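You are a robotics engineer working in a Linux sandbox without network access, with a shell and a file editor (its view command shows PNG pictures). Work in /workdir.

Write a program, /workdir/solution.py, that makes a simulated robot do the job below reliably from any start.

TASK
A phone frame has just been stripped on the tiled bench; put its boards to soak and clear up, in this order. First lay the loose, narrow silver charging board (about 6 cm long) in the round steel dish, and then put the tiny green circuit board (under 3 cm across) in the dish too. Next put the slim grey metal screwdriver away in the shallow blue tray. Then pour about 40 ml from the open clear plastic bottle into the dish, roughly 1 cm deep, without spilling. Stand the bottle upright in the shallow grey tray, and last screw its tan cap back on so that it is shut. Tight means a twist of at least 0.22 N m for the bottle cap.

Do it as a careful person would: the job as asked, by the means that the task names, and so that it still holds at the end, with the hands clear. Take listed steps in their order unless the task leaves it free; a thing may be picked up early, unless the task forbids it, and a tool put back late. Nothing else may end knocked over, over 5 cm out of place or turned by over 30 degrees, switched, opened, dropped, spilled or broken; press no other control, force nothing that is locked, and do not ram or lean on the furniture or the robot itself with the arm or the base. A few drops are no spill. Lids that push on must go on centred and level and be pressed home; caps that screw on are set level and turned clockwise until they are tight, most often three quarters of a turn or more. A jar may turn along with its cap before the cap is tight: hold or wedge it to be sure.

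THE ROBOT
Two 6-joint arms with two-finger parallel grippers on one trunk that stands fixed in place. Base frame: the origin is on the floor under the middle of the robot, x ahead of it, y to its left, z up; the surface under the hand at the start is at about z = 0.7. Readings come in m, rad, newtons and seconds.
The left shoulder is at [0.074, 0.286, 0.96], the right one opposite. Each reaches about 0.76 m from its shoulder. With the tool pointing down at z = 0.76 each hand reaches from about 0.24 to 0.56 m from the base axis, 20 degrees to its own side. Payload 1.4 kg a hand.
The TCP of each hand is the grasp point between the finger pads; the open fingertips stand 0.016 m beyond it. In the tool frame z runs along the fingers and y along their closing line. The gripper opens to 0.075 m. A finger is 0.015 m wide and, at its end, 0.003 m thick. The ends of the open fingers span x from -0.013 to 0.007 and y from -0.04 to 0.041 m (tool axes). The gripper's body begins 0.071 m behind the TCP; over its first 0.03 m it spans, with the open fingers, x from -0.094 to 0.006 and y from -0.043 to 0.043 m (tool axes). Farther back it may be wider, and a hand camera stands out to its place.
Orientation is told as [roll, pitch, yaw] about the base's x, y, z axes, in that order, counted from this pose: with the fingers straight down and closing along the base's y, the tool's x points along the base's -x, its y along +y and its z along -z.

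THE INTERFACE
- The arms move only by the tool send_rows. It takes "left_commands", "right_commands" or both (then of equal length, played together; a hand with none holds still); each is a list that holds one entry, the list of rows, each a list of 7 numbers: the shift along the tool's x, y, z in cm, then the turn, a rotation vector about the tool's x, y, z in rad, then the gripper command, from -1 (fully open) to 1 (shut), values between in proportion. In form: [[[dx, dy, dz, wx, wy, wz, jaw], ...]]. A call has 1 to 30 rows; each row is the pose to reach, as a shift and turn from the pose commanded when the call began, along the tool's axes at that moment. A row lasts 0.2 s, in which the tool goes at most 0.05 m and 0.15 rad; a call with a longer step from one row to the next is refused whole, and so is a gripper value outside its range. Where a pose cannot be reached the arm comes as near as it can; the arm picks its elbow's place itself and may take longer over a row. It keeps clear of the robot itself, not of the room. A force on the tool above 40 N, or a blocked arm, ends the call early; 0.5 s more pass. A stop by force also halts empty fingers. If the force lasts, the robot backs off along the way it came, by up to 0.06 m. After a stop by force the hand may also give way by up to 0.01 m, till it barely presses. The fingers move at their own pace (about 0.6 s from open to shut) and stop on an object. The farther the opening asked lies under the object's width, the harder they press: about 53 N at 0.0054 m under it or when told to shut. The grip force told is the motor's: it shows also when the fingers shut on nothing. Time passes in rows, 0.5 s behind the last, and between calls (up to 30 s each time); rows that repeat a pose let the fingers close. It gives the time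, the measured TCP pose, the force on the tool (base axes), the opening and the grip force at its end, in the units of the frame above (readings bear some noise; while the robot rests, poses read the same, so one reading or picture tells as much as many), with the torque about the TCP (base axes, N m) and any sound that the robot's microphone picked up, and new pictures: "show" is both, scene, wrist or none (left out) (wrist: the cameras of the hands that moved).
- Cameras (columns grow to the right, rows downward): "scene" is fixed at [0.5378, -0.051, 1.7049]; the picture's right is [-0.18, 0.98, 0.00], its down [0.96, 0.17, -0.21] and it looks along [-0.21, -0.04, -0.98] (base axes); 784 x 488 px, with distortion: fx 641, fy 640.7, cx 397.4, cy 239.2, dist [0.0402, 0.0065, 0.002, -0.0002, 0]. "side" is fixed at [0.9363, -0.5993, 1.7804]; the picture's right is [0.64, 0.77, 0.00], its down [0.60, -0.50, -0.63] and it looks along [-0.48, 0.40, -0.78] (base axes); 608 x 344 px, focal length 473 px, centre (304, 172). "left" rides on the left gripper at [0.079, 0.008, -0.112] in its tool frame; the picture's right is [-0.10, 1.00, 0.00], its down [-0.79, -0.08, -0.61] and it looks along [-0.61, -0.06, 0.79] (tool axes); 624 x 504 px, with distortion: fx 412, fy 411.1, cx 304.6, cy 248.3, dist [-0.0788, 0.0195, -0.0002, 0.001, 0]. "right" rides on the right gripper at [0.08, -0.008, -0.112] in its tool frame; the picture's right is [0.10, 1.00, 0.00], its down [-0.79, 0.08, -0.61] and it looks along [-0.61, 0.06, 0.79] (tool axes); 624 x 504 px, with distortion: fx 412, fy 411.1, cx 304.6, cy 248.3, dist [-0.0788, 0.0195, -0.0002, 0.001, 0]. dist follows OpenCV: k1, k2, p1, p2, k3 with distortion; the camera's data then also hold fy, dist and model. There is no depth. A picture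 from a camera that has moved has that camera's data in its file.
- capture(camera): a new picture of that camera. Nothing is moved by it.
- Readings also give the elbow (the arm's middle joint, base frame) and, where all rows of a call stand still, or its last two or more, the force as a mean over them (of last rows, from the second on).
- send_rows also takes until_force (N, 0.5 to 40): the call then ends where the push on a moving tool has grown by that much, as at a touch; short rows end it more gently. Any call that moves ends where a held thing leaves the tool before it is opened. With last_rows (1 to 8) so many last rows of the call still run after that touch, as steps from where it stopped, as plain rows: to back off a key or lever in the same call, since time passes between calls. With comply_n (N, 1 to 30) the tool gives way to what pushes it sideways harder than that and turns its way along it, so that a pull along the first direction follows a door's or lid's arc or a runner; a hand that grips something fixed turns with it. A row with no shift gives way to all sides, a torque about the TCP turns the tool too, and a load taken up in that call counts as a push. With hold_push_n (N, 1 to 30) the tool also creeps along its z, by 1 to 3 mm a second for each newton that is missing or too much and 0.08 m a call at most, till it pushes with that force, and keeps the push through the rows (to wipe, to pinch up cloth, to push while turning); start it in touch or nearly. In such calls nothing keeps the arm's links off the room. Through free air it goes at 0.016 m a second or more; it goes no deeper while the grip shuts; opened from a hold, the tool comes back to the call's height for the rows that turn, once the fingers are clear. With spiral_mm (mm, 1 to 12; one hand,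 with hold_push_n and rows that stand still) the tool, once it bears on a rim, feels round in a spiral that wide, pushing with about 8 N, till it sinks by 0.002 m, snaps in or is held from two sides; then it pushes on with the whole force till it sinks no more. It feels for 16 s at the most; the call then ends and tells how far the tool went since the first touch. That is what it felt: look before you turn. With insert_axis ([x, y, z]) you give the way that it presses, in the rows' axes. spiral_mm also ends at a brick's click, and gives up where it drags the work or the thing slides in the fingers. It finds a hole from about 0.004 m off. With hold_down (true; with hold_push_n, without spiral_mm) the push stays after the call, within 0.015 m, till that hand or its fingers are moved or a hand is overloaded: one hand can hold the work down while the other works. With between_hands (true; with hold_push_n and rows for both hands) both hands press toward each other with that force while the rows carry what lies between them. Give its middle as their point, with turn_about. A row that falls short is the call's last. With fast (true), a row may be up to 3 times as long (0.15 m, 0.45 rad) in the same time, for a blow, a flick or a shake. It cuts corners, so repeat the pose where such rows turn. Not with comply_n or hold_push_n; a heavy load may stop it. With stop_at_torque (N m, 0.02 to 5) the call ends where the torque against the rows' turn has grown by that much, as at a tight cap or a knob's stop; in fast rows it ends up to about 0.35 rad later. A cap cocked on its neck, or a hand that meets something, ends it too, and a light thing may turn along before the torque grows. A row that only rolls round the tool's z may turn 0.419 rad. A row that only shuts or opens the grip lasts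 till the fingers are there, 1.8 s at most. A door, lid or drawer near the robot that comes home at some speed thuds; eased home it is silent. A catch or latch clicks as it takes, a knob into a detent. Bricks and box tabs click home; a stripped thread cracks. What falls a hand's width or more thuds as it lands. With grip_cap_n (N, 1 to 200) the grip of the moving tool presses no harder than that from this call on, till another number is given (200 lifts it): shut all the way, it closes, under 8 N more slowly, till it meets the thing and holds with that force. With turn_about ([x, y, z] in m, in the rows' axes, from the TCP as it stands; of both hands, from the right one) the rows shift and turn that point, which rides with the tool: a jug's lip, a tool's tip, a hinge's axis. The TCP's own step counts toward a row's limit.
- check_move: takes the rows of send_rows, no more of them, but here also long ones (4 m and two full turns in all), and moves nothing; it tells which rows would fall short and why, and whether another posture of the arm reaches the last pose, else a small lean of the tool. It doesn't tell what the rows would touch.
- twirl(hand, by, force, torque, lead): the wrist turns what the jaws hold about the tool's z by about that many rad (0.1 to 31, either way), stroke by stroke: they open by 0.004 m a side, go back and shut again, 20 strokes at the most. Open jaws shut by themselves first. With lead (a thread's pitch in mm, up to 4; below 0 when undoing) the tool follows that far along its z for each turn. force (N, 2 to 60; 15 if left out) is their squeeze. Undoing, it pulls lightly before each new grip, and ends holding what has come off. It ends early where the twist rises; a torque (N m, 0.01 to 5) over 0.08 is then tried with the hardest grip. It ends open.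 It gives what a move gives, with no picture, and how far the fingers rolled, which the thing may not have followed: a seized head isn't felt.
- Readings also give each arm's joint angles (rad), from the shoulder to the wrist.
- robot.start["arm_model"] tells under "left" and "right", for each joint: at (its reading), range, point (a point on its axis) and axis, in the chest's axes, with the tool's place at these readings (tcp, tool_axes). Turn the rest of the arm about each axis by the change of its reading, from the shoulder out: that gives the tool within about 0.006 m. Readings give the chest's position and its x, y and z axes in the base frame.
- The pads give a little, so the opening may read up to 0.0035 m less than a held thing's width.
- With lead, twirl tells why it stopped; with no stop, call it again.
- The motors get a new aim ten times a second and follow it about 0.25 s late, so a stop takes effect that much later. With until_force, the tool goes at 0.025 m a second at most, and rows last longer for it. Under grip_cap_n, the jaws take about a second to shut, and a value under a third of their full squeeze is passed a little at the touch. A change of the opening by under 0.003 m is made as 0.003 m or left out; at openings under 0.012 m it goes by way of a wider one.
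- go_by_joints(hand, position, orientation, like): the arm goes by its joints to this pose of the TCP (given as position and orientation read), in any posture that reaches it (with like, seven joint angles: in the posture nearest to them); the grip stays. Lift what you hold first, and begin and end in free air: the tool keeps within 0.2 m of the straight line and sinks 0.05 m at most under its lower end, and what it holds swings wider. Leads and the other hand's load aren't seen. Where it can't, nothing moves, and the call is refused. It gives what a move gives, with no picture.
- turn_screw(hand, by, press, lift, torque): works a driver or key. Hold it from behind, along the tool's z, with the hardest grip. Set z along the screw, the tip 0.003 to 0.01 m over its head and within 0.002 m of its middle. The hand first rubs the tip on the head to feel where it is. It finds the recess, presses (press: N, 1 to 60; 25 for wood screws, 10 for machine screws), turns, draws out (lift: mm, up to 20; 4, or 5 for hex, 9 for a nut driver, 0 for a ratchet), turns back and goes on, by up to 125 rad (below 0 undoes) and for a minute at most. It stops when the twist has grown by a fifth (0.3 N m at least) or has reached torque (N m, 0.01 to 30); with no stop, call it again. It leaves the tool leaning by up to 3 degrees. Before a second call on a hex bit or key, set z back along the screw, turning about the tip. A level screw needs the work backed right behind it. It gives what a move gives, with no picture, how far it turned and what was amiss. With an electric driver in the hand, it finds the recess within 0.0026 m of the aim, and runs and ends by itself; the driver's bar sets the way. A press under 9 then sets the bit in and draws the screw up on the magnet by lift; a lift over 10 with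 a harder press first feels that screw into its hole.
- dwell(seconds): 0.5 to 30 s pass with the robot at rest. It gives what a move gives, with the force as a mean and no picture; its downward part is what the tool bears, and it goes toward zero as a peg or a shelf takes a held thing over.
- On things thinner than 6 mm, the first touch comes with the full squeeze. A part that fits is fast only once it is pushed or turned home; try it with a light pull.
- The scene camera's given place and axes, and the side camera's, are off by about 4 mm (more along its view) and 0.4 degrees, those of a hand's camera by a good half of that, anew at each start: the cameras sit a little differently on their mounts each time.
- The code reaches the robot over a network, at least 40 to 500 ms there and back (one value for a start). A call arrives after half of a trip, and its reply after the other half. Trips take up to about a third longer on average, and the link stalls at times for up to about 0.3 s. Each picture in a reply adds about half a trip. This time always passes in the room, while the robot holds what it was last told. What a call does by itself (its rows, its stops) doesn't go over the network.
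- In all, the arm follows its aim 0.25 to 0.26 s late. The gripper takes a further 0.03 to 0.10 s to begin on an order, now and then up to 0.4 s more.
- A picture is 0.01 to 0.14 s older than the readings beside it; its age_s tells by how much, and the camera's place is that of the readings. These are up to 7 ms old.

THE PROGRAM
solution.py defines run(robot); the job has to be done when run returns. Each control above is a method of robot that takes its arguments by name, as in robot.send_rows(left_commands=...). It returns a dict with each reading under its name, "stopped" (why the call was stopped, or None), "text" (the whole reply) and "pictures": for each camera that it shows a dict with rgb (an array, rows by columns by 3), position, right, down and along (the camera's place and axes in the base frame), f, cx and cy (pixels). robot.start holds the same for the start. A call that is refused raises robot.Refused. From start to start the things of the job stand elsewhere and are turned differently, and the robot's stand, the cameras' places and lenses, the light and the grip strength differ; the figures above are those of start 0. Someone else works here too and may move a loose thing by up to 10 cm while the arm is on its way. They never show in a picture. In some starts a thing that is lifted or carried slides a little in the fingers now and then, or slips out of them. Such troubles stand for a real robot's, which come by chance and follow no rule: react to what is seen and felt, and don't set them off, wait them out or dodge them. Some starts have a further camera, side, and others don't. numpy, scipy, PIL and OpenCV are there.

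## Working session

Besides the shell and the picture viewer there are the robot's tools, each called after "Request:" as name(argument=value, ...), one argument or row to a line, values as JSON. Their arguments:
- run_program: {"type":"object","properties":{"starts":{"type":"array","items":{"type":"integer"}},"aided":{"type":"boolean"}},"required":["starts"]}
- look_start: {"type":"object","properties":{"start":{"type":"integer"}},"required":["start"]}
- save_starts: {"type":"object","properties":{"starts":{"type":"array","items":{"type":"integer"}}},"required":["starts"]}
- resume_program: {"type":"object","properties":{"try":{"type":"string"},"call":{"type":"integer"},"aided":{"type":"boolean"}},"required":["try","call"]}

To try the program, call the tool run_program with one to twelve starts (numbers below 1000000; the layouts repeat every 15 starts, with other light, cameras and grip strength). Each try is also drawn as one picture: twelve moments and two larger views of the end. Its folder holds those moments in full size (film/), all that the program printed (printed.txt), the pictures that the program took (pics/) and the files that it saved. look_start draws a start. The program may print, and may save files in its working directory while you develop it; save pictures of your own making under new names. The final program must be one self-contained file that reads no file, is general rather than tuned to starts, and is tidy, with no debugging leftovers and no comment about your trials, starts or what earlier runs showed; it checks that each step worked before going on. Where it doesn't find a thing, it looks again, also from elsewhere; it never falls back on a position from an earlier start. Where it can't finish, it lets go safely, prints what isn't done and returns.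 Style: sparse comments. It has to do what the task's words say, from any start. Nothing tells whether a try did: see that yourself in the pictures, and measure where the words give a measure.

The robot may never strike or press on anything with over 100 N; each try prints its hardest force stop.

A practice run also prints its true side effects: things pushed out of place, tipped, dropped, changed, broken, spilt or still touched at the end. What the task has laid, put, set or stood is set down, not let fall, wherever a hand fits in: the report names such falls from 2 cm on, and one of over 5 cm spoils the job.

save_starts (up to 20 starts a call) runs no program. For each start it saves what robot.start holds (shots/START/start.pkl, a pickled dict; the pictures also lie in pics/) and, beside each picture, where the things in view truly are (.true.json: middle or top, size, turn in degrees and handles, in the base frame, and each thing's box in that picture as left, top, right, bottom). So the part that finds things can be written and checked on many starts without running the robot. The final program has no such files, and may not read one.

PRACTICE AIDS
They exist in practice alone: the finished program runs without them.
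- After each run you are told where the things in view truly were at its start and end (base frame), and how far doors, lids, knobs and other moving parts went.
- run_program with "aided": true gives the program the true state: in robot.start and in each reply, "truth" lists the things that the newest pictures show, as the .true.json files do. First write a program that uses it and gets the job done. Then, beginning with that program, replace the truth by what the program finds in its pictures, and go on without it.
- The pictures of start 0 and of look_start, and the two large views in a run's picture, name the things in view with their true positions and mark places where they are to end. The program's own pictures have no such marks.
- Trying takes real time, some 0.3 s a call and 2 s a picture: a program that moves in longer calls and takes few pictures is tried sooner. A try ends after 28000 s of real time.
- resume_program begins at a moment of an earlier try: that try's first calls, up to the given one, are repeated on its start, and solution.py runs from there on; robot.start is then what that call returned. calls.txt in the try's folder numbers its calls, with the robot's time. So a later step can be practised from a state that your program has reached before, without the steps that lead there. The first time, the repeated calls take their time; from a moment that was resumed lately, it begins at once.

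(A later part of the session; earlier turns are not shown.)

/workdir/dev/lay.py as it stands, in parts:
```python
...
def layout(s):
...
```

```bash
cd /workdir/dev; for f in lib.py ds.py t4.py train.py xlog.py xcom.py mk.sh pr.sh mont.py; do echo "#### $f"; cat $f; done
```

```text
#### lib.py
import sys,os,pickle,time
_src=''.join(open('/workdir/dev/'+f).read() for f in os.environ.get('PARTS','p_kin.py p_arm.py p_view.py p_world.py').split() if os.path.exists('/workdir/dev/'+f))
exec(compile(_src,'all','exec'))
np.set_printoptions(precision=4, suppress=True, linewidth=170)
from ds import data,RUNS
from mont import mont
from lay import layout
KEY={'blue tray':'blue','grey tray':'grey','screwdriver':'driver'}
def truths(tr):
    out={}
    for n in SHAPES:
        k=KEY.get(n,n)
        if k in tr: out[n]=tr[k]+[0,0,np.pi/2*(n=='charger')]
    return out
class Fake:
    def __init__(s,st): s.start=st
def load(s): return pickle.load(open(f'/workdir/shots/{s}/start.pkl','rb'))
def handview(a,o):
    a.q,a.play,a.state=o['q'],o['play'],o['state']
    return HandView(o['pictures'][a.hand],a)
def cached(s):
    C=pickle.load(open('/workdir/dev/calib.pkl','rb'))[s]; st,caps,tr=data(s); T=truths(tr); T.update(C['things']); arms={h:Arm(Fake(st),h) for h in HANDS}; V={}
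    for h,a in arms.items(): a.faults[:]=C['faults'][h]; a.eye=C['eye'][h]
    for k,o in caps:
        if k in HANDS: v=handview(arms[k],o); v.noise[:]=C['noise'][k,o['tag']]; key=k[0]+o['tag']
        else:
            v=View(o['pictures'][k]); key=k+'2'*(k in V)
            if k=='scene': v.noise[:]=C['scene']
        v.place(); v.rgb=o['pictures'][k]['rgb']; V[key]=v
    return T,arms,V
def patch(v,pose,z,half,step):
    a=np.arange(-half[0],half[0]+1e-9,step); b=np.arange(half[1],-half[1]-1e-9,-step); x,y=np.meshgrid(a,b)
    P=np.dstack([x,y,0*x])@turn_about(UP,pose[2]).T+[pose[0],pose[1],z]; u=v.project(P); return v.sample(u,v.rgb[...,::-1].copy()),v.shows(u)
#### ds.py
import pickle,glob,numpy as np
RUNS={16:'014_start16',22:'014_start22',17:'016_start17',23:'017_start23',26:'017_start26',27:'017_start27',29:'017_start29',35:'017_start35',39:'017_start39'}
N=dict(bottle='alcohol bottle',blue='blue board tray',grey='grey scrap tray',cap='bottle cap',charger='charging board',chip='small circuit board',driver='grey precision screwdriver',dish='steel alcohol dish',phone='stripped phone frame',can='empty red can')
def data(s):
    L=pickle.load(open(f'/workdir/runs/{RUNS[s]}/log.pkl','rb')); T={}
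    for n,k,o in L:
        for t in o.get('truth') or []: T[t['name']]=t
    tr={k:np.array([*T[n]['centre'][:2],np.radians(T[n]['yaw'])]) for k,n in N.items() if n in T}
    if 'blue' not in tr: tr['blue']=np.array([*(tr['cap'][:2]+[.18,.2]),-np.pi/2])
    tr.setdefault('phone',np.array([*(tr['cap'][:2]+[.26,-.04]),-np.pi/2])); tr.setdefault('can',np.array([*(tr['cap'][:2]+[.226,.414]),0]))
    caps=[(k['camera'],o) for n,k,o in L if n=='capture']
    return L[0][2],caps,tr
#### t4.py
from lib import *
import sys
LM=['blue tray','grey tray','phone','dish']
def calib(s,verbose=False,tags=None):
    st,caps,tr=data(s); T=truths(tr); sv=View(caps[0][1]['pictures']['scene']); things=[]
    for n in LM:
        sc,pl=sv.scores(n,T[n][:2]-.04,T[n][:2]+.04,.003); things.append(Thing(n,pl.reshape(-1,3)[sc.argmax()]))
    for reach in (4,3,2):
        match_things(sv,things,reach); sp=sv.spread; sv.spread=sp*1e-3; adjust([sv],things,scale=reach/5); sv.spread=sp
    views=[sv]; arms={h:Arm(Fake(st),h) for h in HANDS}; allv={}
    for h,a in arms.items():
        allv[h]=[(o['tag'],handview(a,o)) for k,o in caps if k==h]
        vs=[v for t,v in allv[h] if t.startswith('cal') and (tags is None or t in tags)]
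        fit_mount(a,vs)
        for i,v in enumerate(vs):
            v.place(); aim_roughly(v,things,rad(8 if i<1 else 3)); n0=deg(v.noise[3:]).round(1); sp=v.spread; v.spread=np.repeat([.015,.06],3)
            for reach in (12,8,5,3): match_things(v,things,reach); adjust([v],[],scale=reach/5)
            ag=agreement(v); v.spread=sp
            if verbose: print(h,i,n0,(v.noise[:3]*1e3).round(1),deg(v.noise[3:]).round(1),ag)
            if ag[0]>40 and ag[1]>.5:
                views.append(v); v.spread=sp*10; adjust(views,things,arms.values(),scale=1); v.spread=sp; adjust(views,things,arms.values())
    for it in range(2):
        for v in views: match_things(v,things,2.5)
        H=adjust(views,things,arms.values())
    for h in arms:
        for t,v in allv[h]: v.place()
    return st,T,arms,things,views,allv,H
if __name__=='__main__':
  for s in map(int,sys.argv[1:]) if sys.argv[1:] else RUNS:
    t0=time.time(); st,T,arms,things,views,allv,H=calib(s,len(sys.argv)>1)
    print(s,len(views),'t',round(time.time()-t0,1),'things',[((t.pose[:2]-T[t.name][:2])*1e3).round(1).tolist() for t in things],'scene',(views[0].noise[:3]*1e3).round(1),deg(views[0].noise[3:]).round(2))
    print('   agree',[round(agreement(v)[1],2).item() for v in views],'noise',np.array([v.noise for v in views[1:]]).std(0)*[1e3,1e3,1e3,57,57,57])
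    for h,a in arms.items(): print('  ',h[0],deg(a.offset).round(2),deg(a.sag).round(2),deg(a.twist).round(2),(a.eye*1e3).round(1))
#### train.py
from lib import *
import json,glob
cv2.setNumThreads(1)
CU=['blue','grey','tan','green','red','dark','bright','busy','sharp','hidden']; FE=['edge','hard']+['i_'+c for c in CU]+['a_'+c for c in CU]
ORDER=list(SHAPES); LO,HI=[.17,-.48],[.78,.5]
INIT={'blue tray':dict(i_blue=1,a_blue=-.5),'grey tray':dict(i_grey=.4,i_busy=-.5,i_blue=-1),'phone':dict(i_busy=.5,i_blue=-1,a_busy=-.3),'dish':dict(i_busy=.4,i_grey=.2,a_busy=-.3),'can':dict(i_red=1.5),'bottle':dict(i_grey=.6,i_busy=.3,a_busy=-.4),'chip':dict(i_green=1,a_green=-.5,a_busy=-.4),'charger':dict(i_busy=.5,i_grey=.3,i_dark=-.3,a_busy=-.8),'screwdriver':dict(i_busy=.4,i_dark=.4,a_busy=-.8,a_dark=-.2),'cap':dict(i_busy=-.5,i_grey=-.5,i_dark=-.3,i_blue=-1,a_busy=-.3)}
def look(w,b): return (b,{k:w.get(k,0) for k in('edge','hard')},{c:w.get('i_'+c,0) for c in CU},{c:w.get('a_'+c,0) for c in CU})
def sets():
    for s in RUNS:
        T,arms,V=cached(s)
        for k,v in V.items():
            if k!='scene2' and not k.startswith('rbottle'): yield (s,k),T,v,(.006 if k!='side' else .014)
    for s in range(0,20):
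        st=load(s); tr=layout(s%15)
        if s%15: tr['blue']=np.r_[tr['cap'][:2]+[.18,.2],-np.pi/2]
        tr['phone']=np.r_[tr['cap'][:2]+[.26,-.04],-np.pi/2]; tr['can']=np.r_[tr['cap'][:2]+[.226,.414],0]
        p=st['pictures']['scene']; v=View(p); v.rgb=p['rgb']
        for h in HANDS:
            a=Arm(Fake(st),h); x,R,A,P=a.forward(a.q)
            for seg in ((P[1],P[2]),(P[2],P[3]),(P[3],P[5]),(P[5],x),(x+R@[.079,0,-.112],x+R@[-.05,0,-.09])):
                v.cover(v.free,np.vstack([np.array(seg)+d*.05 for d in np.vstack([np.eye(3),-np.eye(3)])]),6)
        yield (s,'start'),truths(tr),v,.014
def box(v):
    g=np.moveaxis(np.mgrid[LO[0]:HI[0]:.01,LO[1]:HI[1]:.01,.7:.8],0,-1)[:,:,0]; ok=v.shows(v.project(g))
    if v.arm: ok&=norm(g-v.t,axis=2)<.4
    if ok.sum()<10: return None
    return g[ok].min(0)[:2],g[ok].max(0)[:2]
def mine(names,W):
    D={n:[] for n in names}
    for key,T,v,tol in sets():
        b=box(v)
        if b is None: continue
        for n in names:
            sh=SHAPES[n]
            if sh.radius>.06 and v.arm and key[1][1:] not in('cal0','cal3','cal6','dish'): continue
            LOOKS[n]=look(*W[n]); free=v.without([Thing(m,T[m]) for m in ORDER[:min(ORDER.index(n),6)]])
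            sc,pl=v.scores(n,*b,free)
            if len(sc)<2: continue
            pad=sh.half*sh.step; M=[v.cues(b[0]-pad,b[1]+pad,BENCH+z,sh.step,free) for z in sh.levels]; org=M[0][1][0,0]
            def feat(p):
                i,j=np.round((p[:2]-org)/sh.step).astype(int); w=np.s_[i-sh.half:i+sh.half+1,j-sh.half:j+sh.half+1]; k=sh.stamps(p[2])
                return np.mean([[(m[c][w].real*k[0]+m[c][w].imag*k[1]).sum() for c in('edge','hard')]+[(m[c][w]*k[r]).sum() for r in(2,3) for c in CU] for m,_ in M],0)
            d=norm(pl[:,:2]-T[n][:2],axis=1); ok=d<tol+(.006 if sh.levels[0]!=sh.height or n=='screwdriver' else 0)
            if ok.any():
                k=np.where(ok,sc,-99).argmax(); f=feat(pl[k])
                if f[FE.index('i_hidden')]<.2: D[n].append((1,f,key,pl[k],sc[k]))
            sc=np.where(d>max(.03,sh.radius*(1.3 if len(sh.levels)==1 else 2.2)),sc,-99)
            for _ in range(5):
                k=sc.argmax()
                if sc[k]<-90: break
                D[n].append((0,feat(pl[k]),key,pl[k],sc[k])); sc[norm(pl[:,:2]-pl[k,:2],axis=1)<.02]=-99
    return D
def fit(rows,use=None,l1=.004,l2=.002):
    from scipy.optimize import minimize
    y=np.array([r[0] for r in rows])*2-1.; X=np.array([r[1] for r in rows]); m=np.array([use is None or f in use for f in FE]); X=np.c_[X[:,m],np.ones(len(X))]; wt=np.where(y>0,2,1.)
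    def f(w):
        h=np.maximum(0,1-y*(X@w)); a=np.sqrt(w[:-1]**2+1e-4); return (wt*h**2).sum()/30+l1*a.sum()+l2*(w[:-1]**2).sum(),-2*(wt*h*y)@X/30+np.r_[l1*w[:-1]/a+2*l2*w[:-1],0]
    w=minimize(f,np.zeros(X.shape[1]),jac=True,method='L-BFGS-B').x; return dict(zip(np.array(FE)[m].tolist(),w[:-1].tolist())),w[-1]
def report(n,rows,W):
    w=np.array([W[0].get(f,0) for f in FE]); sc=np.array([r[1]@w+W[1] for r in rows]); y=np.array([r[0] for r in rows])
    print(n,'pos',y.sum(),np.sort(sc[y==1])[:6].round(2),'neg',np.sort(sc[y==0])[::-1][:6].round(2)); print('    ',{k:round(v,1) for k,v in W[0].items() if abs(v)>.12},round(W[1],2)); return sc,y
if __name__=='__main__':
    names=sys.argv[2:]; tag=sys.argv[1]
    try: W,ALL=pickle.load(open(f'train{tag}.pkl','rb'))
    except FileNotFoundError: W={n:({'edge':1,**INIT[n]},0) for n in names}; ALL={n:[] for n in names}
    for it in range(int(os.environ.get('ROUNDS',1))):
        D=mine(names,W)
        for n in names: ALL[n]=[r for r in ALL[n] if not r[0]]+D[n]; W[n]=fit(ALL[n])
        pickle.dump((W,ALL),open(f'train{tag}.pkl','wb'))
    for n in names: report(n,ALL[n],W[n])
#### xlog.py


import pickle
np.set_printoptions(precision=4, suppress=True, linewidth=160)
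class Logged:
    def __init__(s, robot):
        s._r = robot; s.start = robot.start; s.Refused = robot.Refused; s.log = [('start', {}, robot.start)]; s.truth = {}; s.note(robot.start)
    def note(s, o):
        for t in o.get('truth', []) or []: s.truth[t['name']] = t
    def __getattr__(s, name):
        def f(**k):
            o = getattr(s._r, name)(**k); s.log.append((name, k, o)); s.note(o)
            extra = [l for l in o['text'].split('\n') if not l.startswith(('t:', 'left_', 'right_', 'chest', 'left joints', 'right joints', 'taken', 'stops so far'))]
            if o.get('stopped') or extra: print('  [call %d %s]' % (len(s.log) - 1, name), o.get('stopped'), extra)
            return o
        return f
    def save(s): pickle.dump(s.log, open('log.pkl', 'wb'))
    def c(s, n):
        if n == 'blue' and NAMES[n] not in s.truth: return s.c('cap') + [.18, .2, 0]
        return np.array(s.truth[NAMES[n]]['centre'])
    def yaw(s, n):
        return rad(s.truth[NAMES[n]]['yaw'])
NAMES = dict(bottle='alcohol bottle', blue='blue board tray', grey='grey scrap tray', cap='bottle cap', charger='charging board', chip='small circuit board', driver='grey precision screwdriver', dish='steel alcohol dish')
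def rep(a, tag, p=None, R=None):
    x, M = a.pose()
    print(tag, 'p', x, 'err', '' if p is None else ((x - p) * 1000).round(1), '' if R is None else deg(rotvec(M @ R.T)).round(1), 'w', a.value('grip_width'), a.value('grasp_force'), 'F', a.value('contact_force'), 'M', a.value('moment'), 't', a.state['t'])
def run(robot):
    r = Logged(robot)
    try:
        main(r)
    finally:
        r.save()
#### xcom.py
def joints(a, p, R, step=.09):
    q = a.solve(p, R); n = int(abs(q - a.q).max() / step * 1.6) + 2
    return a.follow(list(np.linspace(a.q, q, n)[1:]))
def tr(r, cam='side', names=('alcohol bottle', 'bottle cap')):
    o = r.capture(camera=cam)
    print('    ', ' | '.join('%s %s yaw %s tilt %s z %s' % (t['name'][-6:], t['centre'], t['yaw'], t.get('tilt'), t.get('foot_top_z')) for t in o['truth'] if t['name'] in names))
def arms(r):
    L, A = Arm(r, 'left'), Arm(r, 'right')
    L.offset = rad([-0.45, 0.87, -0.77, 1.15, 0.12, -1.26]); A.offset = rad([-0.49, 0.52, -0.01, 0.64, -0.71, -3.14])
    return L, A
#### mk.sh
#!/bin/bash
cd /workdir/dev; cat "$@" > ../solution.py
#### pr.sh
#!/bin/bash
sed "s/'size': \[[^]]*\], //g; s/'name': //g; s/'//g" /workdir/runs/$1*/printed.txt | cut -c1-${2:-220}
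#### mont.py
import cv2,numpy as np,sys,glob,os
def mont(ims,cols,name,labels=None,scale=1.0):
    out=[]
    H=max(i.shape[0] for i in ims); W=max(i.shape[1] for i in ims)
    for k,i in enumerate(ims):
        if i.ndim==2: i=cv2.cvtColor(i,cv2.COLOR_GRAY2BGR)
        c=np.zeros((H,W,3),np.uint8); c[:i.shape[0],:i.shape[1]]=i
        c=cv2.resize(c,None,fx=scale,fy=scale,interpolation=cv2.INTER_AREA if scale<1 else cv2.INTER_CUBIC)
        if labels: cv2.putText(c,str(labels[k]),(4,16),0,0.5,(0,0,255),1,cv2.LINE_AA)
        out.append(c)
    while len(out)%cols: out.append(np.zeros_like(out[0]))
    cv2.imwrite('/workdir/v/'+name+'.png',np.vstack([np.hstack(out[i:i+cols]) for i in range(0,len(out),cols)]))
if __name__=='__main__':
    run,cols,scale=sys.argv[1],int(sys.argv[2]),float(sys.argv[3])
    d=glob.glob(f'/workdir/runs/{run}*')[0]
    fs=[f for p in sys.argv[4:] for f in sorted(glob.glob(f'{d}/pics/{p}.png'))]
    mont([cv2.imread(f) for f in fs],cols,'m',[os.path.basename(f)[:-4] for f in fs],scale)
```

```bash
cd /workdir/dev; for f in x5.py x7.py x8.py; do echo "#### $f"; cat $f; done; cat /workdir/shots/0/*scene*.true.json 2>/dev/null | head -c 2500; ls /workdir/shots/0 /workdir/shots/0/pics
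```

```text
#### x5.py
def look_from(L, eye, target):
    best = None
    d = (target - eye) / norm(target - eye)
    for roll in rad(np.arange(-180, 180, 10.)):
        r0 = np.cross(d, UP); r0 /= norm(r0)
        C = turn(d * roll) @ np.column_stack([r0, np.cross(d, r0), d]) @ turn([-rad(20), 0, 0])
        M = np.column_stack([[-0.10, 1.00, 0.00], [-0.79, -0.08, -0.61], [-0.61, -0.06, 0.79]])
        R = C @ nearest_rotation(M).T; p = eye - R @ [0.079, 0.008, -0.112]
        m = L.inverse(p, R)[1]
        if best is None or m > best[0]: best = (m, p, R)
    return best
def joints(a, p, R, step=.09):
    q = a.solve(p, R); n = int(abs(q - a.q).max() / step * 1.6) + 2
    return a.follow(list(np.linspace(a.q, q, n)[1:]))
def main(r):
    L, A = Arm(r, 'left'), Arm(r, 'right')
    L.offset = rad([-0.45, 0.87, -0.77, 1.15, 0.12, -1.26]); A.offset = rad([-0.49, 0.52, -0.01, 0.64, -0.71, -3.14])
    b = r.c('bottle') * [1, 1, 0] + UP * BENCH; d = r.c('dish') * [1, 1, 0] + UP * BENCH; g = r.c('grey') * [1, 1, 0] + UP * .702
    print(r.truth[NAMES['bottle']])
    m, p, R = look_from(L, d + [-.10, .30, .14], d + UP * .03); print('look', m, p)
    joints(L, p + UP * .08, R); L.line(p, R)
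    h0, al = .07, rad(62)
    psi = np.arctan2(*(b - A.base)[1::-1]); G = tool_axes(psi, al)
    back = -G[:, 2] * .075
    joints(A, b + UP * (h0 + .1) + back * 2, G)
    A.line(b + UP * h0 + back, G); A.settle(b + UP * h0 + back, G); rep(A, 'pre', b + UP * h0 + back, G)
    r.capture(camera='right'); r.capture(camera='scene')
    b = r.c('bottle') * [1, 1, 0] + UP * BENCH; print(r.truth[NAMES['bottle']])
    A.line(b + UP * h0 + back, G)
    A.line(b + UP * h0, G, step=.006); rep(A, 'at', b + UP * h0, G); r.capture(camera='right'); print(r.truth[NAMES['bottle']])
    A.grip(0, rows=4, grip_cap_n=200); rep(A, 'shut', b + UP * h0, G); r.capture(camera='right'); print(r.truth[NAMES['bottle']])
    A.line(b + UP * (h0 + .08), G, step=.01); rep(A, 'lift', b + UP * (h0 + .08), G); r.capture(camera='side'); print(r.truth[NAMES['bottle']])
    G0 = tool_axes(0, al)
    phi, chi = np.meshgrid(rad(np.arange(-30, 31, 10.)), rad(np.arange(60, 180, 10.))); phi = phi.ravel(); chi = chi.ravel(); m = np.full(len(phi), 9.)
    def pose(th, lz, phi, chi):
        B = turn_about(UP, chi) @ turn([0, th, 0]) @ turn_about(UP, -phi)
        lip = d + UP * lz - heading(chi) * .012
        return lip - B @ UP * (.156 - h0) - turn_about(UP, chi) @ turn([0, th, 0]) @ [.0135, 0, 0], B @ G0
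    for th, lz in zip(rad([70, 90, 100, 110, 125]), [.13, .08, .07, .06, .06]):
        m = np.minimum(m, A.inverse(*pose(th, lz, phi, chi))[1])
    k = (m - abs(phi) * .3).argmax(); phi, chi = phi[k], chi[k]; print('pour', m[k], deg(phi), deg(chi))
    joints(A, *pose(rad(60), .17, phi, chi), step=.06); r.capture(camera='side'); print(r.truth[NAMES['bottle']])
    for th, lz in [(80, .11), (90, .085), (97, .075), (100, .07), (102, .07), (104, .07), (106, .07), (108, .07), (111, .07), (114, .07)]:
        p, R = pose(rad(th), lz, phi, chi)
        A.line(p, R, step=.008, swing=.02, about=G0.T @ [0, 0, .08]); rep(A, 'tilt %d' % th, p, R)
        r.capture(camera='left'); r.capture(camera='right'); r.dwell(seconds=2); r.capture(camera='right'); print(r.truth[NAMES['bottle']])
    r.capture(camera='right'); r.capture(camera='scene'); r.capture(camera='side')
    A.line(*pose(rad(85), .09, phi, chi), swing=.05, about=G0.T @ [0, 0, .08])
    r.capture(camera='right'); print(r.truth[NAMES['bottle']])
    A.line(*pose(rad(60), .17, phi, chi), swing=.05); r.capture(camera='right'); print(r.truth[NAMES['bottle']])
    G = tool_axes(np.arctan2(*(g - A.base)[1::-1]), al); g = g + [.04, 0, 0]
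    joints(A, g + UP * (h0 + .09), G, step=.06); rep(A, 'over tray', g + UP * (h0 + .09), G)
    r.capture(camera='left'); r.capture(camera='scene'); print(r.truth[NAMES['bottle']])
    A.line(g + UP * (h0 + .01), G, step=.01); rep(A, 'low', g + UP * (h0 + .01), G); r.capture(camera='side'); print(r.truth[NAMES['bottle']])
    A.line(g + UP * (h0 - .003), G, step=.003); rep(A, 'down', g + UP * h0, G); r.capture(camera='side'); print(r.truth[NAMES['bottle']])
    A.grip(.075); rep(A, 'open', g + UP * h0, G)
    A.line(g + UP * h0 - G[:, 2] * .075, G, step=.008); r.capture(camera='right'); print(r.truth[NAMES['bottle']])
#### x7.py
def main(r):
    L, A = arms(r); A.jaw = 1.
    p, R = A.pose(); about = np.array([.002, 0, 0]); c = p + R @ about; yaw = 90
    def spin(yaw, by, push, n, **k):
        z = A.pose()[0][2]; path = []
        for i in range(n):
            R = tool_axes(rad(yaw - by * (i + 1) / n)); path.append(A.solve(np.r_[c[:2], z] - R @ about, R))
        s = A.follow(path, push=push, **k); yaw -= by; rep(A, 'push %d yaw %d' % (push, yaw), c - R @ about, R); print('     lag', deg(A.aim - A.q).round(2), s and s[:80], A.state.get('right_mean force')); tr(r, 'right')
        return yaw, s
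    yaw, s = spin(yaw, 0, 22, 4)
    yaw, s = spin(yaw, 60, 22, 10)
    for push in (22, 22, 22, 24, 24, 26, 26, 28, 28):
        yaw, s = spin(yaw, 10, push, 6)
        if s: yaw, s = spin(yaw, 0, push, 4)
    for tq in (.1, .15, .2, .25):
        yaw, s = spin(yaw, -5, 25, 4)
        yaw, s = spin(yaw, 15, 25, 8, stop_at_torque=tq)
    p, R = A.pose(); A.follow([A.q] * 4, touch=True); A.grip(.055); rep(A, 'open', p, R); A.line(p + UP * .05, R); tr(r, 'right')
#### x8.py
EYE = np.array([0.079, 0, -0.112]); GAZE = np.array([-np.sin(rad(22)), 0, np.cos(rad(22))])
def viewpose(a, target, roll, side, dist, tilt0):
    az = np.arctan2(*(target - a.base)[1::-1])
    for tilt in rad(np.arange(tilt0, 70, 4.)):
      for d in (dist, dist + .03, dist + .06):
        R = turn_about(heading(az), rad(side)) @ turn_about(heading(az - np.pi / 2), tilt) @ tool_axes(az + rad(roll))
        p = target - R @ (EYE + GAZE * d)
        if p[2] > .89 and p[0] > .22 and p[0] < .55 and a.inverse(p, R)[1] > .06: return p, R
def shot(r, a, tag):
    o = r.capture(camera=a.hand); o['tag'] = tag; o['state'] = {k: v for k, v in a.state.items() if k not in ('pictures', 'text', 'truth')}; o['play'] = a.play; o['q'] = a.q
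def park(a):
    joints(a, a.base + heading(-a.sign * rad(60)) * .2 + UP, tool_axes(-a.sign * rad(60)))
def main(r):
    L, A = Arm(r, 'left'), Arm(r, 'right')
    for a in (L, A):
        joints(a, a.base + [.24, 0, 1], tool_axes(0)); park(a)
    r.capture(camera='scene')
    if 'side' in r.start['pictures']: r.capture(camera='side')
    for a, own, other in ((L, 'blue', 'grey'), (A, 'grey', 'blue')):
        T, O, D = r.c(own), r.c(other), r.c('dish')
        joints(a, a.base + [.24, 0, 1], tool_axes(0))
        for k, v in enumerate([(T, 0, 0, .32, -20), (T, 65, 15, .3, -10), (T, -65, -15, .3, -10), ((T + D) / 2, 0, 0, .36, 15), (D, 50 * a.sign, 20 * a.sign, .3, 0), (O, 0, 0, .36, 35), (O, -45 * a.sign, 0, .36, 25)]):
            pr = viewpose(a, *v)
            if pr is None: print('no view', a.hand, k); continue
            joints(a, *pr); shot(r, a, 'cal%d' % k)
        for n in (('charger', 'chip', 'driver', 'dish') if a is L else ('cap',)):
            c = r.c(n); az = np.arctan2(*(c - a.base)[1::-1]); y = r.yaw(n) + (np.pi / 2 if n == 'charger' else 0) if n in ('charger', 'driver') else az + .5
            y = az + wrap(2 * (y - az)) / 2; p = c * [1, 1, 0] + UP * .775
            for lean in rad(np.arange(0, 40, 4.)):
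                R = turn_about(heading(az - np.pi / 2), lean) @ tool_axes(y)
                if min(a.inverse(p, R)[1], a.inverse(p + UP * .1, R)[1]) > .05: break
            else: print('no pose', n); continue
            if (p + R @ EYE)[0] < .2: R = tool_axes(rad(-60) * np.sign(az + 1e-3) * -1); p = p + [.02, 0, 0]
            joints(a, p + UP * .1, R); a.line(p, R); shot(r, a, n); a.line(p + UP * .1, R)
        if a is A:
            b = r.c('bottle') * [1, 1, 0] + UP * .77; az = np.arctan2(*(b - a.base)[1::-1]); G = tool_axes(az, rad(62))
            joints(a, b - G[:, 2] * .15 + UP * .08, G); shot(r, a, 'bottle2')
            a.line(b - G[:, 2] * .09, G); shot(r, a, 'bottle1')
            a.line(b - G[:, 2] * .15 + UP * .08, G); r.capture(camera='scene')
        else:
            joints(a, a.base + [.24, 0, 1], tool_axes(0)); park(a)
/workdir/shots/0:
pics
start.pkl

/workdir/shots/0/pics:
000_left.json
000_left.png
000_left.true.json
000_right.json
000_right.png
000_right.true.json
000_scene.json
000_scene.png
000_scene.true.json
000_side.json
000_side.png
000_side.true.json
```

View /workdir/start0/pics/000_side.png

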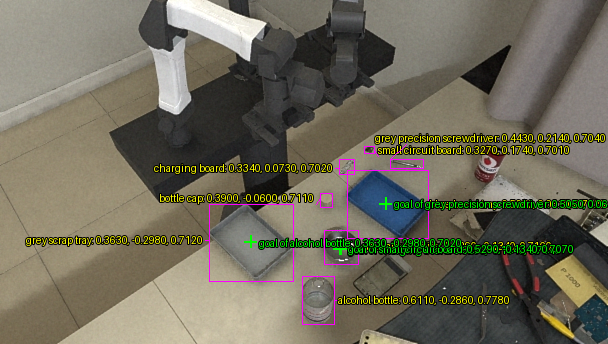

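```bash
cd /workdir/dev; cat B.txt; ps aux | grep train | head -3; cat lay.py; python3 -c "
from lay import *
import numpy as np
np.set_printoptions(precision=3,suppress=True,linewidth=200)
for s in range(15):
    t=layout(s); print(s,' '.join('%s %.2f,%.2f,%.0f'%(k[:4],*v[:2],np.degrees(v[2])) for k,v in t.items() if k not in('phone','can')))
"
```

```text
agent     3753  0.0  0.0   7696  3224 ?        SN   19:05   0:00 timeout 1500 python3 train.py B charger screwdriver
agent     3905  0.0  0.0   4320  2652 ?        S    19:11   0:00 grep train
import json,glob,numpy as np
def layout(s):
    th={}
    for k in (s,s+15):
      for f in glob.glob(f'/workdir/shots/{k}/pics/*.true.json'):
        for t in json.load(open(f))['things']: th[t['name']]=t
    N=dict(bottle='alcohol bottle',blue='blue board tray',grey='grey scrap tray',cap='bottle cap',charger='charging board',chip='small circuit board',driver='grey precision screwdriver',dish='steel alcohol dish')
    if 'blue board tray' not in th: th['blue board tray']=dict(centre=[.57,.14,.712],yaw=-90)
    return {k:np.array([*th[n]['centre'][:2],np.radians(th[n]['yaw'])]) for k,n in N.items()}
0 bott 0.61,-0.29,104 blue 0.51,0.06,6 grey 0.36,-0.30,-175 cap 0.39,-0.06,-90 char 0.33,0.07,14 chip 0.33,0.17,-60 driv 0.44,0.21,33 dish 0.53,-0.13,172
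1 bott 0.56,-0.20,98 blue 0.47,0.19,-90 grey 0.37,-0.21,143 cap 0.29,-0.01,-90 char 0.34,0.18,65 chip 0.29,0.13,68 driv 0.24,0.18,-8 dish 0.42,0.03,-11
2 bott 0.59,-0.18,163 blue 0.52,0.19,-90 grey 0.41,-0.23,-73 cap 0.34,-0.01,-90 char 0.28,0.06,-78 chip 0.31,0.19,140 driv 0.35,0.24,-20 dish 0.44,-0.01,129
3 bott 0.59,-0.24,148 blue 0.52,0.19,-90 grey 0.34,-0.18,108 cap 0.34,-0.01,-90 char 0.37,0.06,-70 chip 0.27,0.10,152 driv 0.28,0.33,-80 dish 0.48,0.01,-144
4 bott 0.59,-0.18,6 blue 0.52,0.29,-90 grey 0.38,-0.13,18 cap 0.34,0.09,-90 char 0.35,0.14,121 chip 0.32,0.20,99 driv 0.38,0.28,151 dish 0.45,0.09,64
5 bott 0.63,-0.36,97 blue 0.52,0.19,-90 grey 0.35,-0.26,58 cap 0.34,-0.01,-90 char 0.41,0.08,-163 chip 0.26,0.10,40 driv 0.36,0.28,-155 dish 0.43,-0.01,87
6 bott 0.67,-0.28,-24 blue 0.57,0.24,-90 grey 0.43,-0.21,-58 cap 0.39,0.04,-90 char 0.34,0.09,16 chip 0.37,0.18,161 driv 0.34,0.38,119 dish 0.52,-0.01,-79
7 bott 0.53,-0.16,-119 blue 0.47,0.24,-90 grey 0.26,-0.16,76 cap 0.29,0.04,-90 char 0.25,0.15,23 chip 0.38,0.21,-143 driv 0.23,0.28,-103 dish 0.44,-0.01,161
8 bott 0.60,-0.23,60 blue 0.52,0.24,-90 grey 0.35,-0.11,-23 cap 0.34,0.04,-90 char 0.25,0.19,3 chip 0.33,0.33,169 driv 0.39,0.20,140 dish 0.49,0.07,12
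9 bott 0.54,-0.34,-128 blue 0.52,0.19,-90 grey 0.38,-0.23,-109 cap 0.34,-0.01,-90 char 0.34,0.10,-170 chip 0.33,0.28,-65 driv 0.41,0.14,124 dish 0.45,-0.01,-92
10 bott 0.66,-0.19,103 blue 0.52,0.29,-90 grey 0.38,-0.05,-176 cap 0.34,0.09,-90 char 0.26,0.09,109 chip 0.29,0.28,133 driv 0.40,0.37,-115 dish 0.49,0.10,70
11 bott 0.64,-0.27,92 blue 0.62,0.19,-90 grey 0.44,-0.30,-81 cap 0.44,-0.01,-90 char 0.38,-0.00,118 chip 0.53,0.18,-92 driv 0.50,0.29,108 dish 0.53,-0.01,-31
12 bott 0.49,-0.28,-156 blue 0.47,0.19,-90 grey 0.30,-0.16,-10 cap 0.29,-0.01,-90 char 0.26,0.19,-132 chip 0.21,0.14,-82 driv 0.34,0.33,-127 dish 0.40,0.00,136
13 bott 0.63,-0.31,133 blue 0.57,0.14,-90 grey 0.43,-0.29,148 cap 0.39,-0.06,-90 char 0.42,0.05,-97 chip 0.35,0.10,-121 driv 0.40,0.30,-116 dish 0.50,-0.06,-126
14 bott 0.69,-0.17,75 blue 0.52,0.24,-90 grey 0.33,-0.25,92 cap 0.34,0.04,-90 char 0.37,0.17,-150 chip 0.46,0.10,138 driv 0.30,0.19,115 dish 0.47,0.03,95
```

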